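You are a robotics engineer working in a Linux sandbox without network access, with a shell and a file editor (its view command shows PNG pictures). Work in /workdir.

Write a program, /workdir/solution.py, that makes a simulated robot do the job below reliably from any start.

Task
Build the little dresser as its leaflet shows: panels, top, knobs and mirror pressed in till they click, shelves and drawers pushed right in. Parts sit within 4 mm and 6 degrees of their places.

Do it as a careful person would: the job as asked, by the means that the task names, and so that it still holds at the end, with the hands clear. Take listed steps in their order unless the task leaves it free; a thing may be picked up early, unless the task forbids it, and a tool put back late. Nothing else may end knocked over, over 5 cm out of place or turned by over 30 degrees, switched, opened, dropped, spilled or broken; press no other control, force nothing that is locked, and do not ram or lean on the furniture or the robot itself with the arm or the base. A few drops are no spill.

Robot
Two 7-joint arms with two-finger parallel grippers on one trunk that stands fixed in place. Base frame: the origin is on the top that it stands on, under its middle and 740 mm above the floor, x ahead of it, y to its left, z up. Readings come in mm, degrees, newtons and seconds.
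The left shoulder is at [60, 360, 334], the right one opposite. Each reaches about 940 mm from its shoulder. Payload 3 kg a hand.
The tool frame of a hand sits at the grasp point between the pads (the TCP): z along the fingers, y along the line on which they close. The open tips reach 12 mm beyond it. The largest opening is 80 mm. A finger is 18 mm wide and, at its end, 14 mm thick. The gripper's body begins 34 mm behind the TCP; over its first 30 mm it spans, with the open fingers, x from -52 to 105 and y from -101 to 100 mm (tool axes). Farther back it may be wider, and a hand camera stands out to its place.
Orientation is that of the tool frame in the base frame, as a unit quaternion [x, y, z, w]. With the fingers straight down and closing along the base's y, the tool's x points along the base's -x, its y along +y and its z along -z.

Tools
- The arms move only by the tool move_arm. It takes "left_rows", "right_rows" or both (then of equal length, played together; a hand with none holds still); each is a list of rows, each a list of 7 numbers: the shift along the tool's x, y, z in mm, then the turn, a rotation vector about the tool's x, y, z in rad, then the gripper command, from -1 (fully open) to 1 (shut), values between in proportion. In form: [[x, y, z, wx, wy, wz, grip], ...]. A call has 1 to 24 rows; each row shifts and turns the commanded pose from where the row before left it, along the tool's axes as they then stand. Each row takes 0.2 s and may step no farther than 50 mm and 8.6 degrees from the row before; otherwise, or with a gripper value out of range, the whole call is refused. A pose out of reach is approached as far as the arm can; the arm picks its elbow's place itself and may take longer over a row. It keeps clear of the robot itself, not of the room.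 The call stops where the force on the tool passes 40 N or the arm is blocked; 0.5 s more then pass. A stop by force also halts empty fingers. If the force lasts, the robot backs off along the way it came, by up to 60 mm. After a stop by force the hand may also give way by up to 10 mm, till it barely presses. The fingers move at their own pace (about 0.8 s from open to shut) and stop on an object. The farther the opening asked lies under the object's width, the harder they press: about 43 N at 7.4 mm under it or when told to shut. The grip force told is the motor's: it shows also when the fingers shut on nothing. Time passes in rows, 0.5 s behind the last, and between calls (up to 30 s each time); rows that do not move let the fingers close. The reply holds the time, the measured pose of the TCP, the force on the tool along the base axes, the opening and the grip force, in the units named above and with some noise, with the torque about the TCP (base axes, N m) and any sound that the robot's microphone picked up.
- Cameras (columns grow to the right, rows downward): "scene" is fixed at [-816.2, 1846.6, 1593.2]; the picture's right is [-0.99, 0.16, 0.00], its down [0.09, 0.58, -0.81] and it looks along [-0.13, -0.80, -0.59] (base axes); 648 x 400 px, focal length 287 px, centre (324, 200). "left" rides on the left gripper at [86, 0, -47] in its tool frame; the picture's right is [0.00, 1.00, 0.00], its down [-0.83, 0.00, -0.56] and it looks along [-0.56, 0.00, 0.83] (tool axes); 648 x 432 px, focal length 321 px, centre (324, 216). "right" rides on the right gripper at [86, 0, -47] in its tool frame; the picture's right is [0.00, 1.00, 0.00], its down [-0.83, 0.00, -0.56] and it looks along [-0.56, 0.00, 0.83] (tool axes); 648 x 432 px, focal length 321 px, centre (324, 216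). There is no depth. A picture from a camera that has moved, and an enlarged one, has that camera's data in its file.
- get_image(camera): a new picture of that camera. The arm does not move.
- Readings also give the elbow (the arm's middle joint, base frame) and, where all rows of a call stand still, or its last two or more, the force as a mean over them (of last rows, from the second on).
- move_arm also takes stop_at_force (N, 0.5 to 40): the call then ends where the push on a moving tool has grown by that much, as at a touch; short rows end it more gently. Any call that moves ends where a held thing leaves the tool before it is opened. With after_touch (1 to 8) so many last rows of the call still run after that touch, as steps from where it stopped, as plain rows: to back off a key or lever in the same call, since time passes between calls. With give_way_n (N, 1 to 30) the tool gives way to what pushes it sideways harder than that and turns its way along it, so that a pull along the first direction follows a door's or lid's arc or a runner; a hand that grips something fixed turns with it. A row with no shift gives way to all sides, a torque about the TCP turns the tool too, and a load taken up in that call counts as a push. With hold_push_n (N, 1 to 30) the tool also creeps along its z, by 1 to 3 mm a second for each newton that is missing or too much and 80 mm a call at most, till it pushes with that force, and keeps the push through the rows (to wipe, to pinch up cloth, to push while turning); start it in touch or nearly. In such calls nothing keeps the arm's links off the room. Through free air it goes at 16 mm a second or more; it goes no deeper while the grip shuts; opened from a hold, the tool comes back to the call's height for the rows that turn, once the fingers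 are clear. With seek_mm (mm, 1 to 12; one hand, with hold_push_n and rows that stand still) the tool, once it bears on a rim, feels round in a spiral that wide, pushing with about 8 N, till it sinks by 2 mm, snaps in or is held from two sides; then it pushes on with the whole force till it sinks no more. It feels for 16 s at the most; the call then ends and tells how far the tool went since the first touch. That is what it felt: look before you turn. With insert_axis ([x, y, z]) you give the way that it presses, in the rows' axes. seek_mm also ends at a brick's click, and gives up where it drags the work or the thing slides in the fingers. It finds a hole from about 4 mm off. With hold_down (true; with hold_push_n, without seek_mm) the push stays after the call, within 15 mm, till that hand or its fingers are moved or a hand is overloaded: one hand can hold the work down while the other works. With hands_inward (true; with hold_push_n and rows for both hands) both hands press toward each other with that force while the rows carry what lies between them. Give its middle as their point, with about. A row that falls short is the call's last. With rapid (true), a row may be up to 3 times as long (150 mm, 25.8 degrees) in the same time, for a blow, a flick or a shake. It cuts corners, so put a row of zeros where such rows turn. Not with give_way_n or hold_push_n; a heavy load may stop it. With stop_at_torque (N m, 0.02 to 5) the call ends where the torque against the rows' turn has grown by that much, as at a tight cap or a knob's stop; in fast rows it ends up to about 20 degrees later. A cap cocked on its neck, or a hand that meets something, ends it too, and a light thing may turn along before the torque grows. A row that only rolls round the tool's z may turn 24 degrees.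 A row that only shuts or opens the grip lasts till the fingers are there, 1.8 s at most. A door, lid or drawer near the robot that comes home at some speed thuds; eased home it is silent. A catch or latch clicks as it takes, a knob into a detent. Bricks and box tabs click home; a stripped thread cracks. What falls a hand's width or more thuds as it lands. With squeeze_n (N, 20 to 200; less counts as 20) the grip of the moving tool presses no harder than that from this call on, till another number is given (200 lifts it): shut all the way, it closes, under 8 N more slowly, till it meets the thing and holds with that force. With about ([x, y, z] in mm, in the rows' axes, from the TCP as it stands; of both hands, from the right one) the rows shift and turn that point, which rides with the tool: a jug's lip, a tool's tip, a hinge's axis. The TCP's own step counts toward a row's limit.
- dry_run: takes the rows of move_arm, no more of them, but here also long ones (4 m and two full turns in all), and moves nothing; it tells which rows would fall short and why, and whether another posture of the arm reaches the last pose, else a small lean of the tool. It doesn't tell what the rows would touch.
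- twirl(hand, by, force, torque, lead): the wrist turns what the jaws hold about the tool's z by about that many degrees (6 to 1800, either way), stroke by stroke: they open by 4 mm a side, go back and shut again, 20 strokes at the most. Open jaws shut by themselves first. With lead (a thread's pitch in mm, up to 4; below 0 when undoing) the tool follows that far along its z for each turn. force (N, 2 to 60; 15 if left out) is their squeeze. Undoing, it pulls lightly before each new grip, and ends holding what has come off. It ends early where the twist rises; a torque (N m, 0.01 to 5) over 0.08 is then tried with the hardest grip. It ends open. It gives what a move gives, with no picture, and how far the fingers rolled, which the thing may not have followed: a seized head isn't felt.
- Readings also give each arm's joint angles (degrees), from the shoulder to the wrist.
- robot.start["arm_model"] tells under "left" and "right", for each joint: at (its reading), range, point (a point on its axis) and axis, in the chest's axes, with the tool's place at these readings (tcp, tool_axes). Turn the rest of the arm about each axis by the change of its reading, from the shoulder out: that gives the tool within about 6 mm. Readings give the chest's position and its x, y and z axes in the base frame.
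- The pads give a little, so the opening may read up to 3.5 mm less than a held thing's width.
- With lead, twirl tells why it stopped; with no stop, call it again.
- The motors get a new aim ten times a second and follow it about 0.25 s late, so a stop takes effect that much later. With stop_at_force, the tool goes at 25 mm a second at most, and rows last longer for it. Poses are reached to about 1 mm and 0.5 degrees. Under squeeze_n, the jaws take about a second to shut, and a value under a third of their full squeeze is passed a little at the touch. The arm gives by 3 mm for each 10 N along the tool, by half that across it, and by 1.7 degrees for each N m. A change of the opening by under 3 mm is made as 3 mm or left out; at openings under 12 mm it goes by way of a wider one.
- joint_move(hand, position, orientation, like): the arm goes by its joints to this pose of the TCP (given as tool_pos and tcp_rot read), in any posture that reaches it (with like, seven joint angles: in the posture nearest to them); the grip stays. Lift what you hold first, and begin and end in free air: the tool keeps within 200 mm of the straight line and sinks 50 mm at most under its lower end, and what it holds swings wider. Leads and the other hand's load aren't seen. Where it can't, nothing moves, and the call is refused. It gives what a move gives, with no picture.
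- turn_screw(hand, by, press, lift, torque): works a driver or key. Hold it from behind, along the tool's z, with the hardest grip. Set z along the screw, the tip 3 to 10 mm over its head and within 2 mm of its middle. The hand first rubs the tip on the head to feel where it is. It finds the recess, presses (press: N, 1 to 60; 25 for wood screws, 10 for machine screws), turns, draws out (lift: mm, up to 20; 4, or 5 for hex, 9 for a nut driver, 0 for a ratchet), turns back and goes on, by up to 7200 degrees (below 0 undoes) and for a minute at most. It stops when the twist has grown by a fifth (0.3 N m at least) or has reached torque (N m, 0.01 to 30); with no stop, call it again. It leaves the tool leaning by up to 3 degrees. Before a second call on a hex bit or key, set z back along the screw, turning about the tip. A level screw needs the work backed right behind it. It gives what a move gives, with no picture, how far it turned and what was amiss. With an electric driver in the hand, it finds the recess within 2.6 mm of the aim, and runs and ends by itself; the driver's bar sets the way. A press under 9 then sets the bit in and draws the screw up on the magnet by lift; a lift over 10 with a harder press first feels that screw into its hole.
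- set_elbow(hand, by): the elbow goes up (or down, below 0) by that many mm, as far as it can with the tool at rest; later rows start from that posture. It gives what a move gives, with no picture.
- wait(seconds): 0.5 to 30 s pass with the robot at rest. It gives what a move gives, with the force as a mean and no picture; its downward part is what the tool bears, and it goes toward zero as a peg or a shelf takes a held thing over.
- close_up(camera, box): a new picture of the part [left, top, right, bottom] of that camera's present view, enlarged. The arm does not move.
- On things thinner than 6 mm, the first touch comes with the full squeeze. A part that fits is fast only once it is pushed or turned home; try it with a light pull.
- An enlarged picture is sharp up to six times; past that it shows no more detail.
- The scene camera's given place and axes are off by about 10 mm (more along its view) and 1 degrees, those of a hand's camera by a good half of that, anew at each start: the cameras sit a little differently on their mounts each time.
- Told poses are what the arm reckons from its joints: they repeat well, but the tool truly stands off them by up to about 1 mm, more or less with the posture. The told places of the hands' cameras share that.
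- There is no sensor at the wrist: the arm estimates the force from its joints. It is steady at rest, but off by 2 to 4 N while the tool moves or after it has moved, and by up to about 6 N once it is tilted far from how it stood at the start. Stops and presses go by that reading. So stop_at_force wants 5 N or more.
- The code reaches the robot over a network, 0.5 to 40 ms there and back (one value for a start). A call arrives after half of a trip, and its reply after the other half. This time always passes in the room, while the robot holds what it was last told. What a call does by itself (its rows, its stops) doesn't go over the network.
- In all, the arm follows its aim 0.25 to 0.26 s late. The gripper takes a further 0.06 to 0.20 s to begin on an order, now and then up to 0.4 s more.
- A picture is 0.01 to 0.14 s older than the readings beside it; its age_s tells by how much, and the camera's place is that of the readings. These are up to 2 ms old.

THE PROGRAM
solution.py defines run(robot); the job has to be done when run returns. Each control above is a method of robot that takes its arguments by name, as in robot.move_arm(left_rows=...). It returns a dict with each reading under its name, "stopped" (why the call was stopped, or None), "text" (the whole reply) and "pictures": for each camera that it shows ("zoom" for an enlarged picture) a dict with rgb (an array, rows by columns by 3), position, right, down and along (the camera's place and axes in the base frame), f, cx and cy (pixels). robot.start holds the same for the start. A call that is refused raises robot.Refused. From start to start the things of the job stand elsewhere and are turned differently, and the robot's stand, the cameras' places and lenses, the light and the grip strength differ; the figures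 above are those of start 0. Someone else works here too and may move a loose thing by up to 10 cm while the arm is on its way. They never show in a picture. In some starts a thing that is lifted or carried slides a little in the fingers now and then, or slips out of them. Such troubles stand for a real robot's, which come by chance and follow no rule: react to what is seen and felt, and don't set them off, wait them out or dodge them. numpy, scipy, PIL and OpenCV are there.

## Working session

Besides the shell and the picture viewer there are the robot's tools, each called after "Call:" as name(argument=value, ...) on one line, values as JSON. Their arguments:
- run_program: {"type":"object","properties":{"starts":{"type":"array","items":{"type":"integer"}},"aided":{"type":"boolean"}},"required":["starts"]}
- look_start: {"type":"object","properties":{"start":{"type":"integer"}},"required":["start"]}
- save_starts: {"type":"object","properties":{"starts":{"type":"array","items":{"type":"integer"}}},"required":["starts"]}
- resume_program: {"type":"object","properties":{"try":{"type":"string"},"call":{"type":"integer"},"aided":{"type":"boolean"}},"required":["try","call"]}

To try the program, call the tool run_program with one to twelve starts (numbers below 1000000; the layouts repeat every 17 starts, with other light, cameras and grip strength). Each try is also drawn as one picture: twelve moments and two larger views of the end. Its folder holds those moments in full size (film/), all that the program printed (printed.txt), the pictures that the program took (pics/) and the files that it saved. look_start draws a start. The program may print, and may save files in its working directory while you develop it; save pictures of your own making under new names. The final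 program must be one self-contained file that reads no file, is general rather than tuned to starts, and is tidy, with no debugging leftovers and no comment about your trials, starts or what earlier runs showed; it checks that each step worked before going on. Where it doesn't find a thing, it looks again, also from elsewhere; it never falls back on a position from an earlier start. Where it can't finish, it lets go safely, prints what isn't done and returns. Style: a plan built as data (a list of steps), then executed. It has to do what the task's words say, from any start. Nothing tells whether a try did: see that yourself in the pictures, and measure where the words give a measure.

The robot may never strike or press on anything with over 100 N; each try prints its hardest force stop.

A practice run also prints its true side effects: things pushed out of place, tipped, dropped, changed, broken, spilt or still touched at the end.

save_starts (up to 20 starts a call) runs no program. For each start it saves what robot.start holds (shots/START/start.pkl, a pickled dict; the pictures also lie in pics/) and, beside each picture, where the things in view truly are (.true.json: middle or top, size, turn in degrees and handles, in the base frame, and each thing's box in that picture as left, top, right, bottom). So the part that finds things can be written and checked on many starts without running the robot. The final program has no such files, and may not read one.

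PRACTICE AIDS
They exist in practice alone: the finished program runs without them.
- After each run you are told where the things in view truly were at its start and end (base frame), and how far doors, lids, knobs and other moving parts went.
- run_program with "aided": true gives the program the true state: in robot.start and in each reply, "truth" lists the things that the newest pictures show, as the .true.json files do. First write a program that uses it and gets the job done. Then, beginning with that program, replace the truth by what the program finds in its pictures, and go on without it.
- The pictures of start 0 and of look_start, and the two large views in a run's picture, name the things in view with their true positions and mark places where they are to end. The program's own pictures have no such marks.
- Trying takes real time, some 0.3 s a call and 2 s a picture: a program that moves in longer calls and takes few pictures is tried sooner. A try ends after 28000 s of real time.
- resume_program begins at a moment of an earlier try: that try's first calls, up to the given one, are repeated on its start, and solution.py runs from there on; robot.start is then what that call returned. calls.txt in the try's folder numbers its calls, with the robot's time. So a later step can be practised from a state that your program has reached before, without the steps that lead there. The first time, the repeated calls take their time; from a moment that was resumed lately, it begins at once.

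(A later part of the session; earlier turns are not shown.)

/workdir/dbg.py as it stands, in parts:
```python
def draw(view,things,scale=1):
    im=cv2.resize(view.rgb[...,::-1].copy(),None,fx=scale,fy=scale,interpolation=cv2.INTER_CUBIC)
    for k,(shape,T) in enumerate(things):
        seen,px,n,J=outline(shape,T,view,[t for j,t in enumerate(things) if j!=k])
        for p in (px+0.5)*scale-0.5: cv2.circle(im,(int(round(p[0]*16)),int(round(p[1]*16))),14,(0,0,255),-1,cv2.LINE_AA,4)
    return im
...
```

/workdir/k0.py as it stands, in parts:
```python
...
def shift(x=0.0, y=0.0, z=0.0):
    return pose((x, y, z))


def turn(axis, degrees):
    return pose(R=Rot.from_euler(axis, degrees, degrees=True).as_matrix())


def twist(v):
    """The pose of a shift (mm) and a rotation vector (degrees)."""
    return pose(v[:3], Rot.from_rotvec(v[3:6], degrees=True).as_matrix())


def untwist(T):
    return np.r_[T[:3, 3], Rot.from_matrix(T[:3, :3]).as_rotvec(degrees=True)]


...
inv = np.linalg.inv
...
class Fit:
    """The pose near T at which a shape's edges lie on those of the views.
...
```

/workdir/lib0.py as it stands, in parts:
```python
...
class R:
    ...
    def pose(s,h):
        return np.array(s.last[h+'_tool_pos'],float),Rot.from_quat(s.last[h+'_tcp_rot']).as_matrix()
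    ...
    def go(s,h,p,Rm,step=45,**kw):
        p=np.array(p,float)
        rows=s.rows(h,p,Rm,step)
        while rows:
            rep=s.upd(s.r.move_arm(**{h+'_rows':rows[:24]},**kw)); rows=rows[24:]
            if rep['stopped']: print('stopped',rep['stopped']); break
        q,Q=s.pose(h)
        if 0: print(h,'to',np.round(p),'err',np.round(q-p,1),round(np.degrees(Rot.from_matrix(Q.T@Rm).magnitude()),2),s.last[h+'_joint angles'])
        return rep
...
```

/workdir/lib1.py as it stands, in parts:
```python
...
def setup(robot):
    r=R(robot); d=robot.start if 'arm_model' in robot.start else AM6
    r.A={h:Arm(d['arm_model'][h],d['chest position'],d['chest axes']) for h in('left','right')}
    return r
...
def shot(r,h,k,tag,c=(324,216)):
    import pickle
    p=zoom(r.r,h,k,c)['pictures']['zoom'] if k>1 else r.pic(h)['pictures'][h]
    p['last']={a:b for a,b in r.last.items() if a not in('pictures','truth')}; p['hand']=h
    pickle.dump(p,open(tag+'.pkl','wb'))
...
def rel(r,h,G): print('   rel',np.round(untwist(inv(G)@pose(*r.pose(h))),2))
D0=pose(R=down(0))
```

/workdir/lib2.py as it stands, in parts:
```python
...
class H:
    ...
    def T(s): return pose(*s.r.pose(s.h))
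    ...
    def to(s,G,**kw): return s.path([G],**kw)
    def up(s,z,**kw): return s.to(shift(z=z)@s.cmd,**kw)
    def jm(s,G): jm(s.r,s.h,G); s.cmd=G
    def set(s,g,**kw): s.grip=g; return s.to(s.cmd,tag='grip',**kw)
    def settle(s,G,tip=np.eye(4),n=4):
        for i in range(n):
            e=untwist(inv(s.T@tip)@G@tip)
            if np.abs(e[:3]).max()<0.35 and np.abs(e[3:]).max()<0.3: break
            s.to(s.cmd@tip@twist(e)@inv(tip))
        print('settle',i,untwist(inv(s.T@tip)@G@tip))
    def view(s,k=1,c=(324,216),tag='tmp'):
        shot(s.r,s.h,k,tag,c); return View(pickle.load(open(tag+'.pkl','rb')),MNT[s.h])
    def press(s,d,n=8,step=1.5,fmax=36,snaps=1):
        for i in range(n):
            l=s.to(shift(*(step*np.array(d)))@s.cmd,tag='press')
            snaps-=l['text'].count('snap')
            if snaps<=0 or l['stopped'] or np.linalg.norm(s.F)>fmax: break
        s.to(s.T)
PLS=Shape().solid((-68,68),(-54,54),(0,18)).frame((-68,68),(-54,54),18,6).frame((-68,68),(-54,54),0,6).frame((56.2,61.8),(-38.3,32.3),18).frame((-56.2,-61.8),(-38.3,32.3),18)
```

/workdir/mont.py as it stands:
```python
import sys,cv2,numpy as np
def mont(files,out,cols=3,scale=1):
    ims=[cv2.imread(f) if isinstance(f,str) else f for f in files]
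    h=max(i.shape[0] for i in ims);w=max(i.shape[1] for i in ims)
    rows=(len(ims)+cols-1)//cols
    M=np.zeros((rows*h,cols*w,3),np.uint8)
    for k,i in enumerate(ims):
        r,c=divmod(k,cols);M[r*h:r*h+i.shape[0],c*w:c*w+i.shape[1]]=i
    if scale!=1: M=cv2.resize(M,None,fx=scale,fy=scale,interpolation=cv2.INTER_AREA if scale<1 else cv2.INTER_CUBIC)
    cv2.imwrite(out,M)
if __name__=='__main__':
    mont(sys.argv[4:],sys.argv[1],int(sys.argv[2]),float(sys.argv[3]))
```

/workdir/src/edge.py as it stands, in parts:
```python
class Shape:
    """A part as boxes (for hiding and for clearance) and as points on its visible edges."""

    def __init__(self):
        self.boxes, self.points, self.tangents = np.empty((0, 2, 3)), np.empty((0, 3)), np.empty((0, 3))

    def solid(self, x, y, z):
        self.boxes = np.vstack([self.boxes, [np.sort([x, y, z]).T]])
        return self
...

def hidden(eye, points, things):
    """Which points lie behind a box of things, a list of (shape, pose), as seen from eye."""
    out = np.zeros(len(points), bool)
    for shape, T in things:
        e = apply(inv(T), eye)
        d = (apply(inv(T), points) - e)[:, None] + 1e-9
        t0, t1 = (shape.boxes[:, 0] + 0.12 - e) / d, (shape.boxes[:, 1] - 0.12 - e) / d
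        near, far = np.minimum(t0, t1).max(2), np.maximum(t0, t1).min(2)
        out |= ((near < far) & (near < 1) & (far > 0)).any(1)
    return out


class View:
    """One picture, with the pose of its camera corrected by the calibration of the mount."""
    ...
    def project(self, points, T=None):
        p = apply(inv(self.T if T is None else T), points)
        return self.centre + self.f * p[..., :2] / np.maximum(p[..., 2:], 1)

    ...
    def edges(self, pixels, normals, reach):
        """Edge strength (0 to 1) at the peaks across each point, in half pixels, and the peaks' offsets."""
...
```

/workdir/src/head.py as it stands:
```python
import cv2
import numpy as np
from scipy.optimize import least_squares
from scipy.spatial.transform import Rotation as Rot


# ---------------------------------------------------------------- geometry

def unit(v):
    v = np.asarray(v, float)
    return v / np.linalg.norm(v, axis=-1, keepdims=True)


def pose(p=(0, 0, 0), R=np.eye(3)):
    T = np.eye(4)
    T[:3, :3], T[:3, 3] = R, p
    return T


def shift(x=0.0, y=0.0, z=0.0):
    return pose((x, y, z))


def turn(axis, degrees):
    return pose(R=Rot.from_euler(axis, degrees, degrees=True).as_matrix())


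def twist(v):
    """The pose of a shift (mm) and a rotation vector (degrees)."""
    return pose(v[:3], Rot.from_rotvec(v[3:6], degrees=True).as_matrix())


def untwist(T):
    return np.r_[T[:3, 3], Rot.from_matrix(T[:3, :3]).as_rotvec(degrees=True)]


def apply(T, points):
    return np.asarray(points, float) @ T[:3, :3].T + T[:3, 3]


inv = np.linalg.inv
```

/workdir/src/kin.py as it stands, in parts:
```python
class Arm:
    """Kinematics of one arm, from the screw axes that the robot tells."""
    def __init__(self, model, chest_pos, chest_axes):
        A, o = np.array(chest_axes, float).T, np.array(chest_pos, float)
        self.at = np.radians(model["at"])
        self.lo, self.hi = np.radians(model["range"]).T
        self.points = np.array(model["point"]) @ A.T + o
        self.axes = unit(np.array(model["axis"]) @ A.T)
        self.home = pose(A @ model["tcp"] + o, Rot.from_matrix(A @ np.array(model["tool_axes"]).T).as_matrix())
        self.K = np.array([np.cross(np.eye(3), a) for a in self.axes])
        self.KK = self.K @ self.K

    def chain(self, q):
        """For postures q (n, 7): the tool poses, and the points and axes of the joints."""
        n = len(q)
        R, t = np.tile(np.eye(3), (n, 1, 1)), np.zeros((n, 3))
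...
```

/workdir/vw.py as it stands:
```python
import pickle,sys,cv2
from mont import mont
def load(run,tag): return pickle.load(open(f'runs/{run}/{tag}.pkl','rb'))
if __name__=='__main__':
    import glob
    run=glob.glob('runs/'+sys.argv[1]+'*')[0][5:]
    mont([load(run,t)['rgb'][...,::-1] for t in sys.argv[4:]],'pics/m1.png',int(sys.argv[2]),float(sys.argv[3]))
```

View /workdir/pics/m1.png

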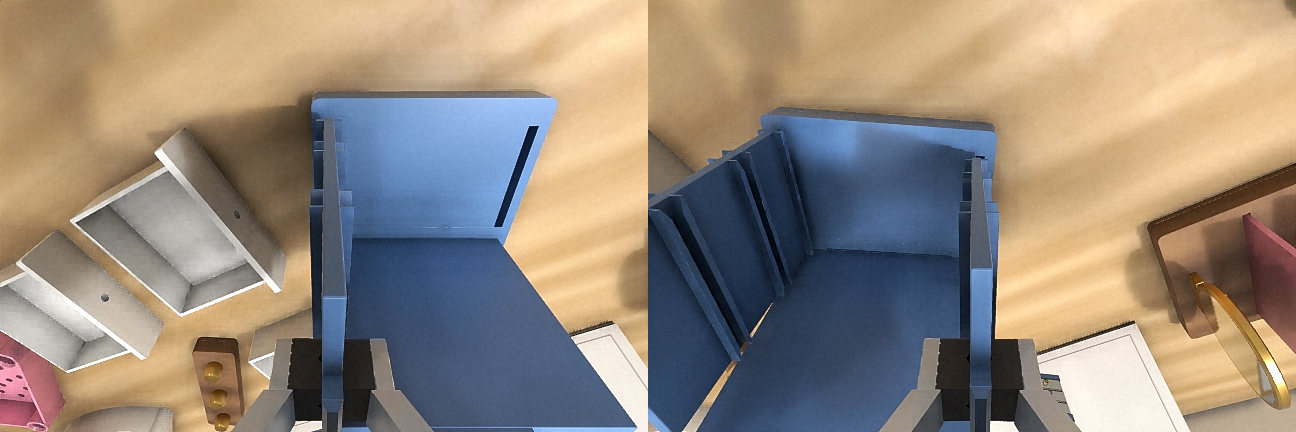

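```bash
cd /workdir; grep ^press runs/010_start6/printed.txt | cut -c1-200 | head -8;  cat > e1.py <<'E'
def run(robot):
    r=setup(robot); L=H(r,'left',1); Rr=H(r,'right')
    PL=shift(295.5,139)@turn('z',-121)@twist([-1,.25,0,0,0,-.4])
    L.press([0,0,-1],n=14); L.set(0.4); L.up(170)
    for k,x in ((1,-59),):
        if k:
            S=shift(495.6,416,135)@turn('z',-1)@D0
            L.jm(S@shift(z=-170)); L.to(S@shift(z=-30)); L.to(S); L.set(1); L.up(200)
        G=PL@shift(x,-3,18+116)@turn('z',90)@D0
        L.to(G@shift(x=6,z=-170)); L.to(G@shift(x=6,z=-14),step=25)
        f=Fit(PLS,PL,[L.view(1,tag=f'P{k}')],[2,2,1,0,0,1]); print('plinth',untwist(inv(PL)@f.T),f.score); PL=f.T
        G=PL@shift(x,-3,18+116)@turn('z',90)@D0
        L.settle(G@shift(z=-12),shift(z=125))
        L.to(L.cmd@shift(z=16),step=2,stop_at_force=8); rel(r,'left',G)
        L.press([0,0,-1],n=14); L.set(0.4); L.up(170)
    TP=shift(265.1,413)@turn('z',25)
    g=shift(0,24,27.5)@turn('z',-90)@D0
    L.jm(TP@g@shift(z=-300)); L.set(-0.6); L.to(TP@g@shift(z=-30)); L.settle(TP@g@shift(z=-10)); L.to(L.cmd@shift(z=10)); L.set(1); L.up(300,tag='lifted'); L.view(1,tag='TH')
    L.to(pose([380,300,400],(TP@g)[:3,:3]))
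    print(L.T@inv(g))
E
cat lib0.py k0.py am6.py lib1.py lib2.py e1.py > solution.py
```

```text
press 120.0 [263.1, 90.6, 141.0] [0.269, 0.963, -0.002, 0.001] F [-0.6, 0.9, 1.2] M [-0.22, 0.0, 0.29] w 4.5 40.9 []
press 120.7 [263.6, 90.4, 140.6] [0.268, 0.963, -0.003, 0.001] F [-1.1, 1.1, 3.4] M [-0.66, -0.07, 0.26] w 4.5 40.9 []
press 121.4 [263.4, 90.8, 138.2] [0.269, 0.963, -0.001, 0.002] F [-0.1, 1.1, 0.4] M [-0.31, 0.04, 0.43] w 4.5 40.9 []
press 122.1 [263.3, 90.4, 136.2] [0.269, 0.963, -0.001, 0.002] F [-0.4, 1.4, 0.5] M [-0.23, -0.01, 0.23] w 4.5 40.9 []
press 122.8 [263.2, 90.7, 135.2] [0.269, 0.963, -0.001, 0.002] F [-1.1, 0.5, 0.4] M [-0.19, -0.05, 0.1] w 4.5 41.0 []
press 123.5 [263.4, 90.5, 135.0] [0.269, 0.963, -0.001, 0.002] F [-0.9, 1.4, 2.9] M [-0.21, 0.0, 0.18] w 4.5 41.7 []
press 124.2 [263.6, 90.5, 134.9] [0.269, 0.963, -0.002, 0.0] F [-1.9, 1.1, 9.6] M [-0.2, 0.11, 0.34] w 4.5 41.0 []
press 124.9 [263.3, 90.3, 134.8] [0.269, 0.963, -0.001, 0.002] F [-1.6, 1.3, 12.6] M [-0.09, 0.06, 0.27] w 4.5 40.7 []
```

Call:
resume_program(try="010_start6", call=84)

```text
start 6: the program ran to its end; ended at 164 s after 44 calls; force stops 0; side effects: none; picture: runs/011_start6/film.png
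truly, at the start (base frame, mm): dresser plinth middle [295.0, 139.0, 9.0], turned -120.0 degrees; slide-in shelf middle [495.0, 375.0, 49.0], turned -1.0 degrees; slide-in shelf middle [494.0, 334.0, 49.0], turned -1.0 degrees; little drawer middle [250.0, -19.0, 19.0], turned 177.0 degrees; little drawer middle [425.0, -14.0, 19.0], turned -180.0 degrees; little drawer middle [256.0, -163.0, 19.0], turned 174.0 degrees; back panel middle [497.0, 498.0, 80.0], turned -1.0 degrees; side panel middle [497.0, 457.0, 80.0], turned -91.0 degrees; side panel middle [496.0, 416.0, 80.0], turned -91.0 degrees; dresser top middle [265.0, 412.0, 14.0], turned 26.0 degrees; round mirror middle [494.0, 293.0, 57.0], turned -1.0 degrees; dresser leaflet middle [626.0, 31.0, 133.0], turned -90.0 degrees; dish divider middle [265.0, 595.0, 35.0], turned -180.0 degrees; dish divider middle [265.0, 635.0, 35.0], turned -180.0 degrees; panel block middle [495.0, 396.0, 10.0], turned -91.0 degrees; dish divider middle [265.0, 675.0, 35.0], turned -180.0 degrees
truly, at the end (base frame, mm): dresser plinth middle [295.0, 140.0, 9.0], turned -121.0 degrees; slide-in shelf middle [495.0, 375.0, 49.0], turned -1.0 degrees; slide-in shelf middle [494.0, 334.0, 49.0], turned -1.0 degrees; little drawer middle [250.0, -19.0, 19.0], turned 177.0 degrees; little drawer middle [425.0, -14.0, 19.0], turned -180.0 degrees; little drawer middle [256.0, -163.0, 19.0], turned 174.0 degrees; back panel middle [333.0, 117.0, 79.0], turned 59.0 degrees; side panel middle [262.0, 91.0, 79.0], turned -121.0 degrees; side panel middle [323.0, 192.0, 79.0], turned -122.0 degrees; dresser top middle [265.0, 412.0, 14.0], turned 26.0 degrees; drawer knob middle [380.0, -108.0, 20.0], turned -126.0 degrees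; drawer knob middle [421.0, -137.0, 20.0], turned -126.0 degrees; drawer knob middle [462.0, -166.0, 20.0], turned -126.0 degrees; round mirror middle [494.0, 293.0, 57.0], turned -1.0 degrees; pink corner tray middle [292.0, -340.0, 15.0], turned -90.0 degrees; white corner tray middle [469.0, -340.0, 15.0], turned -90.0 degrees
 0.08, 0.33] w 4.5 41.2 []
press 122.1 [262.8, 91.0, 136.6] [0.269, 0.963, -0.001, 0.0] F [-1.1, 0.4, 0.0] M [-0.18, -0.1, 0.31] w 4.5 41.6 []
press 122.8 [262.8, 91.0, 135.1] [0.269, 0.963, -0.001, 0.001] F [-1.5, -0.6, 0.8] M [-0.3, -0.03, 0.08] w 4.5 41.1 []
press 123.5 [262.9, 90.7, 134.8] [0.269, 0.963, -0.001, 0.001] F [-1.8, 1.5, 3.8] M [-0.18, 0.05, 0.18] w 4.5 41.0 []
press 124.2 [262.9, 90.5, 134.7] [0.269, 0.963, -0.001, 0.0] F [-3.2, 2.7, 9.6] M [-0.17, 0.06, 0.18] w 4.5 40.6 []
press 124.9 [263.1, 90.4, 134.7] [0.268, 0.963, -0.001, 0.0] F [-4.0, 4.2, 13.0] M [-0.14, 0.05, 0.2] w 4.5 41.3 []
press 125.6 [262.7, 90.4, 133.8] [0.269, 0.963, -0.002, 0.002] F [-3.8, 2.6, 13.1] M [-0.25, 0.12, 0.17] w 4.5 41.2 ['heard: snap']
grip 127.4 [262.5, 90.4, 134.2] [0.27, 0.963, -0.001, 0.001] F [0.3, 1.2, 0.8] M [-0.14, -0.11, 0.3] w 23.4 0.0 []
grip 133.5 [495.6, 416.3, 135.3] [0.009, 1.0, -0.001, 0.0] F [-0.9, 0.5, 1.5] M [0.04, -0.11, 0.28] w 4.5 40.9 []
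plinth [ 0.05 -2.09 -0.72  0.    0.   -0.62] 0.5011601985266473
settle 3 [ 0.29 -0.34  0.32 -0.14 -0.08  0.22]
 143.8 [323.1, 192.1, 135.6] [0.274, 0.962, -0.001, -0.001] F [-1.0, 0.3, 1.9] M [-0.09, -0.06, 0.37] w 4.5 41.6 ['stopped in row 7 (left hand): the force on the tool changed by as much as was asked; the commanded pose now li']
   rel [-0.1  -0.28 -2.32  0.14  0.08 -0.22]
press 144.6 [323.2, 192.0, 135.5] [0.274, 0.962, -0.001, -0.002] F [-2.0, 0.9, 4.3] M [-0.12, -0.08, 0.33] w 4.5 41.3 []
press 145.2 [323.5, 191.7, 135.4] [0.274, 0.962, -0.001, -0.003] F [-2.5, 1.2, 9.5] M [0.0, 0.04, 0.34] w 4.5 40.9 []
press 146.0 [324.1, 192.1, 135.2] [0.274, 0.962, -0.002, -0.003] F [-3.0, 0.7, 11.7] M [-0.11, 0.11, 0.29] w 4.5 41.0 []
press 146.7 [323.3, 191.5, 134.3] [0.274, 0.962, -0.001, -0.001] F [-5.5, -0.5, 14.9] M [-0.06, 0.1, 0.24] w 4.5 40.6 ['heard: snap']
grip 148.3 [323.2, 191.4, 134.2] [0.274, 0.962, -0.001, 0.0] F [-0.8, -0.2, 0.3] M [-0.04, 0.09, 0.21] w 23.4 0.1 []
grip 153.2 [254.9, 434.3, 327.5] [0.537, 0.844, 0.002, 0.0] F [-0.7, -1.0, -0.4] M [0.15, -0.12, 0.09] w 63.3 0.1 []
settle 3 [ -0.19  -0.93 242.1    0.19  -0.12   0.07]
grip 160.0 [255.2, 434.5, 279.5] [0.537, 0.844, 0.002, 0.0] F [-0.6, 0.7, -0.3] M [-0.07, -0.09, 0.12] w 0.0 28.6 []
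lifted 161.9 [252.2, 430.8, 579.6] [0.537, 0.844, 0.001, 0.002] F [-0.7, 1.0, -1.5] M [-0.22, 0.02, 0.33] w 0.0 28.5 []
[[  0.91  -0.42  -0.   293.2 ]
 [  0.42   0.91  -0.   374.31]
 [  0.     0.     1.   805.77]
 [  0.     0.     0.     1.  ]]
```

```bash
cd /workdir
python3 - <<'E'
import re
s=open('/workdir/src/edge.py').read()
a=s.index('class Shape:'); b=s.index('def hidden(')
open('/workdir/src/edge.py','w').write(s[b:])
E
cat > src/kit.py <<'E'


# ---------------------------------------------------------------- the parts
# Each part goes into its seat along its own -z. The dresser's frame is the plinth's: y to the back, z up.

class Shape:
    """A part as boxes (for hiding and for clearance) and as points on its visible edges."""

    def __init__(self):
        self.boxes, self.points, self.tangents = np.empty((0, 2, 3)), np.empty((0, 3)), np.empty((0, 3))

    def solid(self, x, y, z):
        self.boxes = np.vstack([self.boxes, [np.sort([x, y, z]).T]])
        return self

    def line(self, a, b, trim=0.5):
        a, b = np.array(a, float), np.array(b, float)
        length = np.linalg.norm(b - a)
        n = int(np.clip(1.6 * np.sqrt(length), 2, 30))
        along = np.linspace(trim, length - trim, n + 2)[1:-1, None]
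        self.points = np.vstack([self.points, a + along * unit(b - a)])
        self.tangents = np.vstack([self.tangents, np.tile(unit(b - a), (n, 1))])
        return self

    def lines(self, x, y, z, trim=0.5):
        """Parallel edges: one of x, y, z is a tuple (their span), the others are numbers or lists of numbers."""
        choices = [[v] if isinstance(v, tuple) else [(c, c) for c in np.atleast_1d(v)] for v in (x, y, z)]
        for spans in itertools.product(*choices):
            self.line(*np.transpose(spans), trim)
        return self

    def frame(self, x, y, z, trim=0.5):
        """The sides of rectangles: two of x, y, z are tuples."""
        for k in [k for k, v in enumerate((x, y, z)) if isinstance(v, tuple)]:
            self.lines(*[list(v) if i == k else v for i, v in enumerate((x, y, z))], trim)
        return self

    def ring(self, centre, u, v, n=24):
        a = np.linspace(0, 2 * np.pi, n, endpoint=False)[:, None]
        self.points = np.vstack([self.points, centre + np.cos(a) * u + np.sin(a) * v])
        self.tangents = np.vstack([self.tangents, unit(np.cos(a) * v - np.sin(a) * u)])
        return self

    def add(self, other, T):
        """Joins another shape, placed at T with its axes parallel to these."""
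        self.boxes = np.vstack([self.boxes, np.sort(apply(T, other.boxes), 1)])
        self.points = np.vstack([self.points, apply(T, other.points)])
        self.tangents = np.vstack([self.tangents, other.tangents @ T[:3, :3].T])
        return self

    def skin(self, spacing):
        """Points on the faces of the boxes."""
        out = []
        for lo, hi in self.boxes:
            grid = np.array(list(itertools.product(*[np.linspace(a, b, 1 + int(np.ceil((b - a) / spacing))) for a, b in zip(lo, hi)])))
            out.append(grid[(np.isclose(grid, lo) | np.isclose(grid, hi)).any(1)])
        return np.vstack(out)


def span(half):
    return -half, half


def panel(half, foot, head):
    s = Shape().solid(span(half), span(2.5), (0, 122)).solid(span(foot), span(2.5), (-9, 0)).solid(span(head), span(2.5), (122, 128))
    s.lines([-half, half], [-2.5, 2.5], (0, 122)).lines([-half, half], span(2.5), [0, 122])
    s.lines((-half, -head), [-2.5, 2.5], 122).lines((head, half), [-2.5, 2.5], 122).lines([-head, head], span(2.5), 122)
    return s.lines([-head, head], [-2.5, 2.5], (122, 127.5)).frame(span(head - 1.2), span(1.3), 130, 0.2)


def side_panel():
    s = panel(44, 35, 16)
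    for low, high, edge in ((4, 7, 7), (35.5, 38.5, 35.5), (43.3, 46.3, 46.3), (77.5, 80.5, 77.5), (85.3, 88.3, 88.3)):
        s.solid(span(44), span(6.5), (low, high)).lines(span(44), [-6.5, 6.5], edge)
        s.lines([-44, 44], (2.5, 6.5), edge).lines([-44, 44], (-6.5, -2.5), edge)
    return s


def drawer():
    s = Shape().solid(span(61), (0, 37), (-5, 0)).solid(span(51.4), (0, 3), (-88.7, -5)).solid(span(51.4), (0, 33), (-88.7, -85.5))
    s.solid((48.5, 51.4), (0, 33), (-88.7, -5)).solid((-51.4, -48.5), (0, 33), (-88.7, -5))
    s.frame(span(61), (0, 37), 0, 2).lines(span(61), 37, -5, 2).lines([-61, 61], (0, 37), -5, 2)
    s.lines([-51.4, -48.5, 48.5, 51.4], 33, (-85.5, -5)).lines(span(48.5), 33, [-85.5, -87.5]).lines([-51.4, 51.4], 0, (-85.5, -5))
    return s.ring((0, 18.5, 0), (3.35, 0, 0), (0, 3.35, 0), 16)


def top():
    s = Shape().solid(span(68), span(54), (0, 13)).solid(span(23), (14, 34), (13, 28))
    for sign in (-1, 1):
        s.solid((65 * sign, 68 * sign), span(54), (13, 22.5)).solid(span(68), (51 * sign, 54 * sign), (13, 22.5))
    s.frame(span(68), span(54), [0, 22.5], 6).frame(span(65), span(51), [13, 22.5], 4)
    return s.frame(span(23), (14, 34), [13, 28]).frame(span(15.3), (21.2, 26.8), 28)


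def mirror():
    s = Shape().solid(span(15), span(2.5), (-12, 0)).solid(span(20), span(3), (0, 12))
    s.solid(span(38), span(3), (35, 59)).solid(span(28), span(3), (19, 75)).solid(span(12), span(3), (9, 85))
    for y in (-3, 3):
        s.ring((0, y, 47), (40, 0, 0), (0, 0, 40), 60)
    return s


def leaflet():
    """A board that leans back along y, on a stand."""
    s = Shape()
    for k in range(14):
        s.solid(span(210), (10 * k - 97, 97 if k < 1 else 97 - 4 * k), (19 * k, 19 * k + 19))
    return s


PLINTH = Shape().solid(span(68), span(54), (0, 18)).frame(span(68), span(54), [0, 18], 6).frame(span(45.3), (41.2, 46.8), 18)
PLINTH.frame((56.2, 61.8), (-38.3, 32.3), 18).frame((-61.8, -56.2), (-38.3, 32.3), 18)
BACK, SIDE, TOP, DRAWER, MIRROR, LEAFLET = panel(61.5, 45, 20), side_panel(), top(), drawer(), mirror(), leaflet()
SHELF = Shape().solid(span(56), span(2), (0, 88)).frame(span(56), [-2, 2], (0, 88), 3)
SHELF.lines([-56, 56], span(2), [3, 85]).lines([-53, 53], span(2), 88)
KNOB = Shape().solid(span(7.5), span(7.5), (0, 14.5)).solid(span(3), span(3), (-8, 0))
PANEL_BLOCK = Shape().solid(span(66), span(118), (0, 19)).frame(span(66), span(118), [0, 19], 6)
KNOB_BLOCK = Shape().solid(span(20), span(72), (0, 17)).frame(span(20), span(72), [0, 17], 5)
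E
sed -i 's/^import cv2/import itertools\n\nimport cv2/; s/^from scipy.optimize import least_squares/from scipy import ndimage\nfrom scipy.optimize import least_squares\nfrom scipy.sparse.csgraph import dijkstra/' src/head.py
cat >> src/head.py <<'E'


def between(A, B, step=30.0, angle=8.0):
    """The poses after A up to B, in even steps of at most step mm and angle degrees."""
    spin = Rot.from_matrix(A[:3, :3].T @ B[:3, :3]).as_rotvec()
    d = B[:3, 3] - A[:3, 3]
    n = int(max(1, np.ceil(np.linalg.norm(d) / step), np.ceil(np.degrees(np.linalg.norm(spin)) / angle)))
    return [pose(A[:3, 3] + d * k / n, A[:3, :3] @ Rot.from_rotvec(spin * k / n).as_matrix()) for k in range(1, n + 1)]


def trace(poses, step=30.0, angle=8.0):
    """A polyline of poses, filled in."""
    return [poses[0]] + [T for A, B in zip(poses, poses[1:]) for T in between(A, B, step, angle)]


def carried(Ts, points):
    """The points as they lie in each of the frames Ts."""
    Ts = np.asarray(Ts)
    return points @ Ts[:, :3, :3].transpose(0, 2, 1) + Ts[:, None, :3, 3]


class Trouble(Exception):
    """Something did not go as planned."""
E
python3 - <<'E'
s=open('/workdir/src/kin.py').read()
if not s.startswith('\n'):
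    s='\n\n# ---------------------------------------------------------------- arms, and the room round them\n\n'+s
s=s.replace('''        self.KK = self.K @ self.K
''','''        self.KK = self.K @ self.K
        self.forearm = np.sign(self.axes[4] @ (self.points[4] - self.points[3]))
        x, y, z = self.points[0]
        self.column = np.array([[x - 30, y, 30, 105]] + [[x, y, h, 70] for h in np.linspace(120, z - 50, 4)])
''')
s+='''
    def links(self, q):
        """Balls (x, y, z, radius) round the links: the first 5 are the upper arm, those from the 9th on the wrist."""
        T, p, a = self.chain(q)
        shoulder, upper, elbow, wrist, fore = p[:, 0], p[:, 2] - p[:, 0], p[:, 3], p[:, 4], self.forearm * a[:, 4]
        tool = lambda back: T[:, :3, 3] - back * T[:, :3, 2]
        balls = [(shoulder + k * a[:, 1], 68) for k in (-60, 60)] + [(shoulder + k * upper, 65) for k in (0.35, 0.6, 0.85)]
        balls += [(elbow + k * a[:, 3], 66) for k in (-55, 55)] + [(wrist - 280 * fore, 64), (wrist - 200 * fore + 25 * a[:, 5], 58)]
        balls += [(wrist - k * fore + 75 * a[:, 5], 42) for k in (140, 75)] + [(wrist + k * a[:, 5], 55) for k in (5, 75)]
        balls += [((wrist + tool(207)) / 2, 52), (tool(190), 50), (tool(240), 50)]
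        return T, np.stack([np.c_[c, np.full(len(c), r)] for c, r in balls], 1)


def finger_balls(opening):
    """Balls (x, y, z, radius) round the two fingers, in the tool's frame."""
    one = [(x, y, z, 3.5) for x in (-6.5, -2, 2, 6.5) for y in (3, 7, 11.5) for z in (9.5, 5, 0, -5) if abs(x) > 3 or y > 10 or z > 9]
    one += [(x, y, z, 6) for x in (-5, 5) for y, z in ((12, -10), (15, -16), (19, -23), (21, -30), (7, -29))]
    return np.array([(x, sign * (y + opening / 2), z, r) for x, y, z, r in one for sign in (-1, 1)])


HAND_BALLS = np.array(
    [(x, y, -43, 12) for x in (-11, 11) for y in np.linspace(-92, 92, 15)]
    + [(0, y, z, r) for y in np.linspace(-78, 78, 7) for z, r in ((-62, 28), (-86, 30))]
    + [(-42, y, z, 14) for y in (-14, 0, 14) for z in (-49, -66)]
    + [(x, y, z, 13) for x, z in ((93, -53), (100, -63), (84, -58), (90, -70)) for y in (-5, 5)]
    + [(x, 0, -60 - 0.42 * (90 - x), 11) for x in (45, 58, 71)]
    + [(0, 0, -125, 49), (0, 0, -155, 49), (44, 44, -118, 32), (44, -44, -118, 32), (0, 75, -110, 28), (0, -75, -110, 28)])


def placed(Ts, balls):
    return np.concatenate([carried(Ts, balls[:, :3]), np.tile(balls[:, 3:], (len(Ts), 1, 1))], 2)


def ball_gap(a, b):
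    """For each set of balls in a, the least distance to the balls b."""
    d = np.linalg.norm(a[..., :, None, :3] - b[..., None, :, :3], axis=-1) - a[..., :, None, 3] - b[..., None, :, 3]
    return d.min((-1, -2))


class Thing:
    """Something on the table. With a parent (another thing, or a hand) it rides along with that."""

    def __init__(self, name, shape, T=None, parent=None):
        self.name, self.shape, self.local, self.parent = name, shape, T, parent
        self.joined = False

    @property
    def T(self):
        return self.local if self.parent is None else self.parent.T @ self.local

    def rides_on(self, other):
        return self is other or isinstance(self.parent, Thing) and self.parent.rides_on(other) or self.parent is other


class Room:
    """What the arms have to keep clear of: the table, known things, and a distance field of unknown clutter."""

    CORNER, CELL, CELLS = np.array([0.0, -750, 0]), 5.0, (156, 380, 30)

    def __init__(self):
        self.things = []
        self.clutter = np.full(self.CELLS, 200.0)

    def bodies(self, skip=()):
        """(shape, pose) of all things that are not in a hand and do not ride on one of skip."""
        return [(t.shape, t.T) for t in self.things if t.local is not None and not any(t.rides_on(s) for s in skip)]

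    def gap(self, balls, bodies, floor=True):
        """For each set of balls (n, m, 4), the least distance to the bodies, the clutter and the table (60 at most)."""
        centres, radii = balls[..., :3], balls[..., 3]
        least = np.full(radii.shape, 60.0)
        if floor:
            cell = np.rint((centres - self.CORNER) / self.CELL).astype(int)
            kept = np.clip(cell, 0, np.array(self.CELLS) - 1)
            beyond = self.CELL * np.linalg.norm(cell - kept, axis=-1)
            least = np.minimum(least, np.minimum(centres[..., 2], np.hypot(self.clutter[tuple(np.moveaxis(kept, -1, 0))], beyond)) - radii)
        for shape, T in bodies:
            local = (centres - T[:3, 3]) @ T[:3, :3]
            outside = np.maximum(shape.boxes[:, 0].min(0) - local, local - shape.boxes[:, 1].max(0)).max(-1) - radii
            near = outside < np.minimum(least, 25)
            if near.any():
                d = np.maximum(shape.boxes[:, 0] - local[near][:, None], local[near][:, None] - shape.boxes[:, 1])
                d = np.linalg.norm(np.maximum(d, 0), axis=2) + np.minimum(d.max(2), 0)
                least[near] = np.minimum(least[near], d.min(1) - radii[near])
            least[~near] = np.minimum(least[~near], outside[~near])
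        return least.min(-1)
'''
open('/workdir/src/kin.py','w').write(s)
E
cat > t1.py <<'E'
exec(''.join(open(f'/workdir/src/{n}.py').read() for n in('head','kit','kin','edge'))+open('/workdir/dbg.py').read())
import pickle
from vw import *
np.set_printoptions(precision=2,suppress=True,linewidth=200)
M=pickle.load(open('M6.pkl','rb'))
d=pickle.load(open('shots/6/start.pkl','rb'))
A={h:Arm(d['arm_model'][h],d['chest position'],d['chest axes']) for h in('left','right')}
def circles(v,balls,im,sc):
    for b in balls:
        p=apply(inv(v.T),b[:3])
        if p[2]>50: cv2.circle(im,tuple(int(x) for x in (v.project(b[:3])+.5)*sc),int(sc*v.f*b[3]/p[2]),(0,0,255),1,cv2.LINE_AA)
ims=[]
d3=pickle.load(open('shots/3/start.pkl','rb'))
v=View(d3['pictures']['scene']); im=cv2.resize(v.rgb[...,::-1].copy(),None,fx=1.5,fy=1.5)
for h in A:
    a=Arm(d3['arm_model'][h],d3['chest position'],d3['chest axes'])
    T,b=a.links(np.radians([d3[h+'_joint angles']])); circles(v,b[0],im,1.5); circles(v,a.column,im,1.5)
ims.append(im)
import json
for n,yaw in(('003',0),('007',-90)):
    p=json.load(open(f'runs/005_start6/pics/{n}_zoom.json')); p['rgb']=cv2.imread(f'runs/005_start6/pics/{n}_zoom.png')[...,::-1].copy()
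    v=View(p,M['left']); im=cv2.resize(v.rgb[...,::-1].copy(),None,fx=3,fy=3)
    T=shift(400,-200,400)@turn('z',yaw)@turn('y',180)
    circles(v,placed([T],np.vstack([HAND_BALLS,finger_balls(80)]))[0],im,3); ims.append(im[400:1296-200,500:1470])
p=json.load(open('runs/003_start6/pics/003_right.json')); p['rgb']=cv2.imread('runs/003_start6/pics/003_right.png')[...,::-1].copy()
v=View(p,M['right'])
S=Shape().solid((0,1),(0,1),(-9,-8)).frame(span(210),0,(0,297))
f=Fit(S,shift(531,31,1)@turn('z',-90)@turn('x',-28),[v],[4,4,3,2,0,1]); print(f.T,f.score,untwist(inv(shift(626,31)@turn('z',-90))@f.T))
ims.append(draw(v,[(S,f.T)],1.5))
mont(ims,'pics/m1.png',2)
E
python3 t1.py
```

```text
[[ -0.02   0.87   0.49 530.1 ]
 [ -1.    -0.02  -0.    32.24]
 [  0.01  -0.49   0.87   2.33]
 [  0.     0.     0.     1.  ]] 0.7467364908735075 [ -1.24 -95.9    2.33 -29.64  -0.31  -1.24]
```

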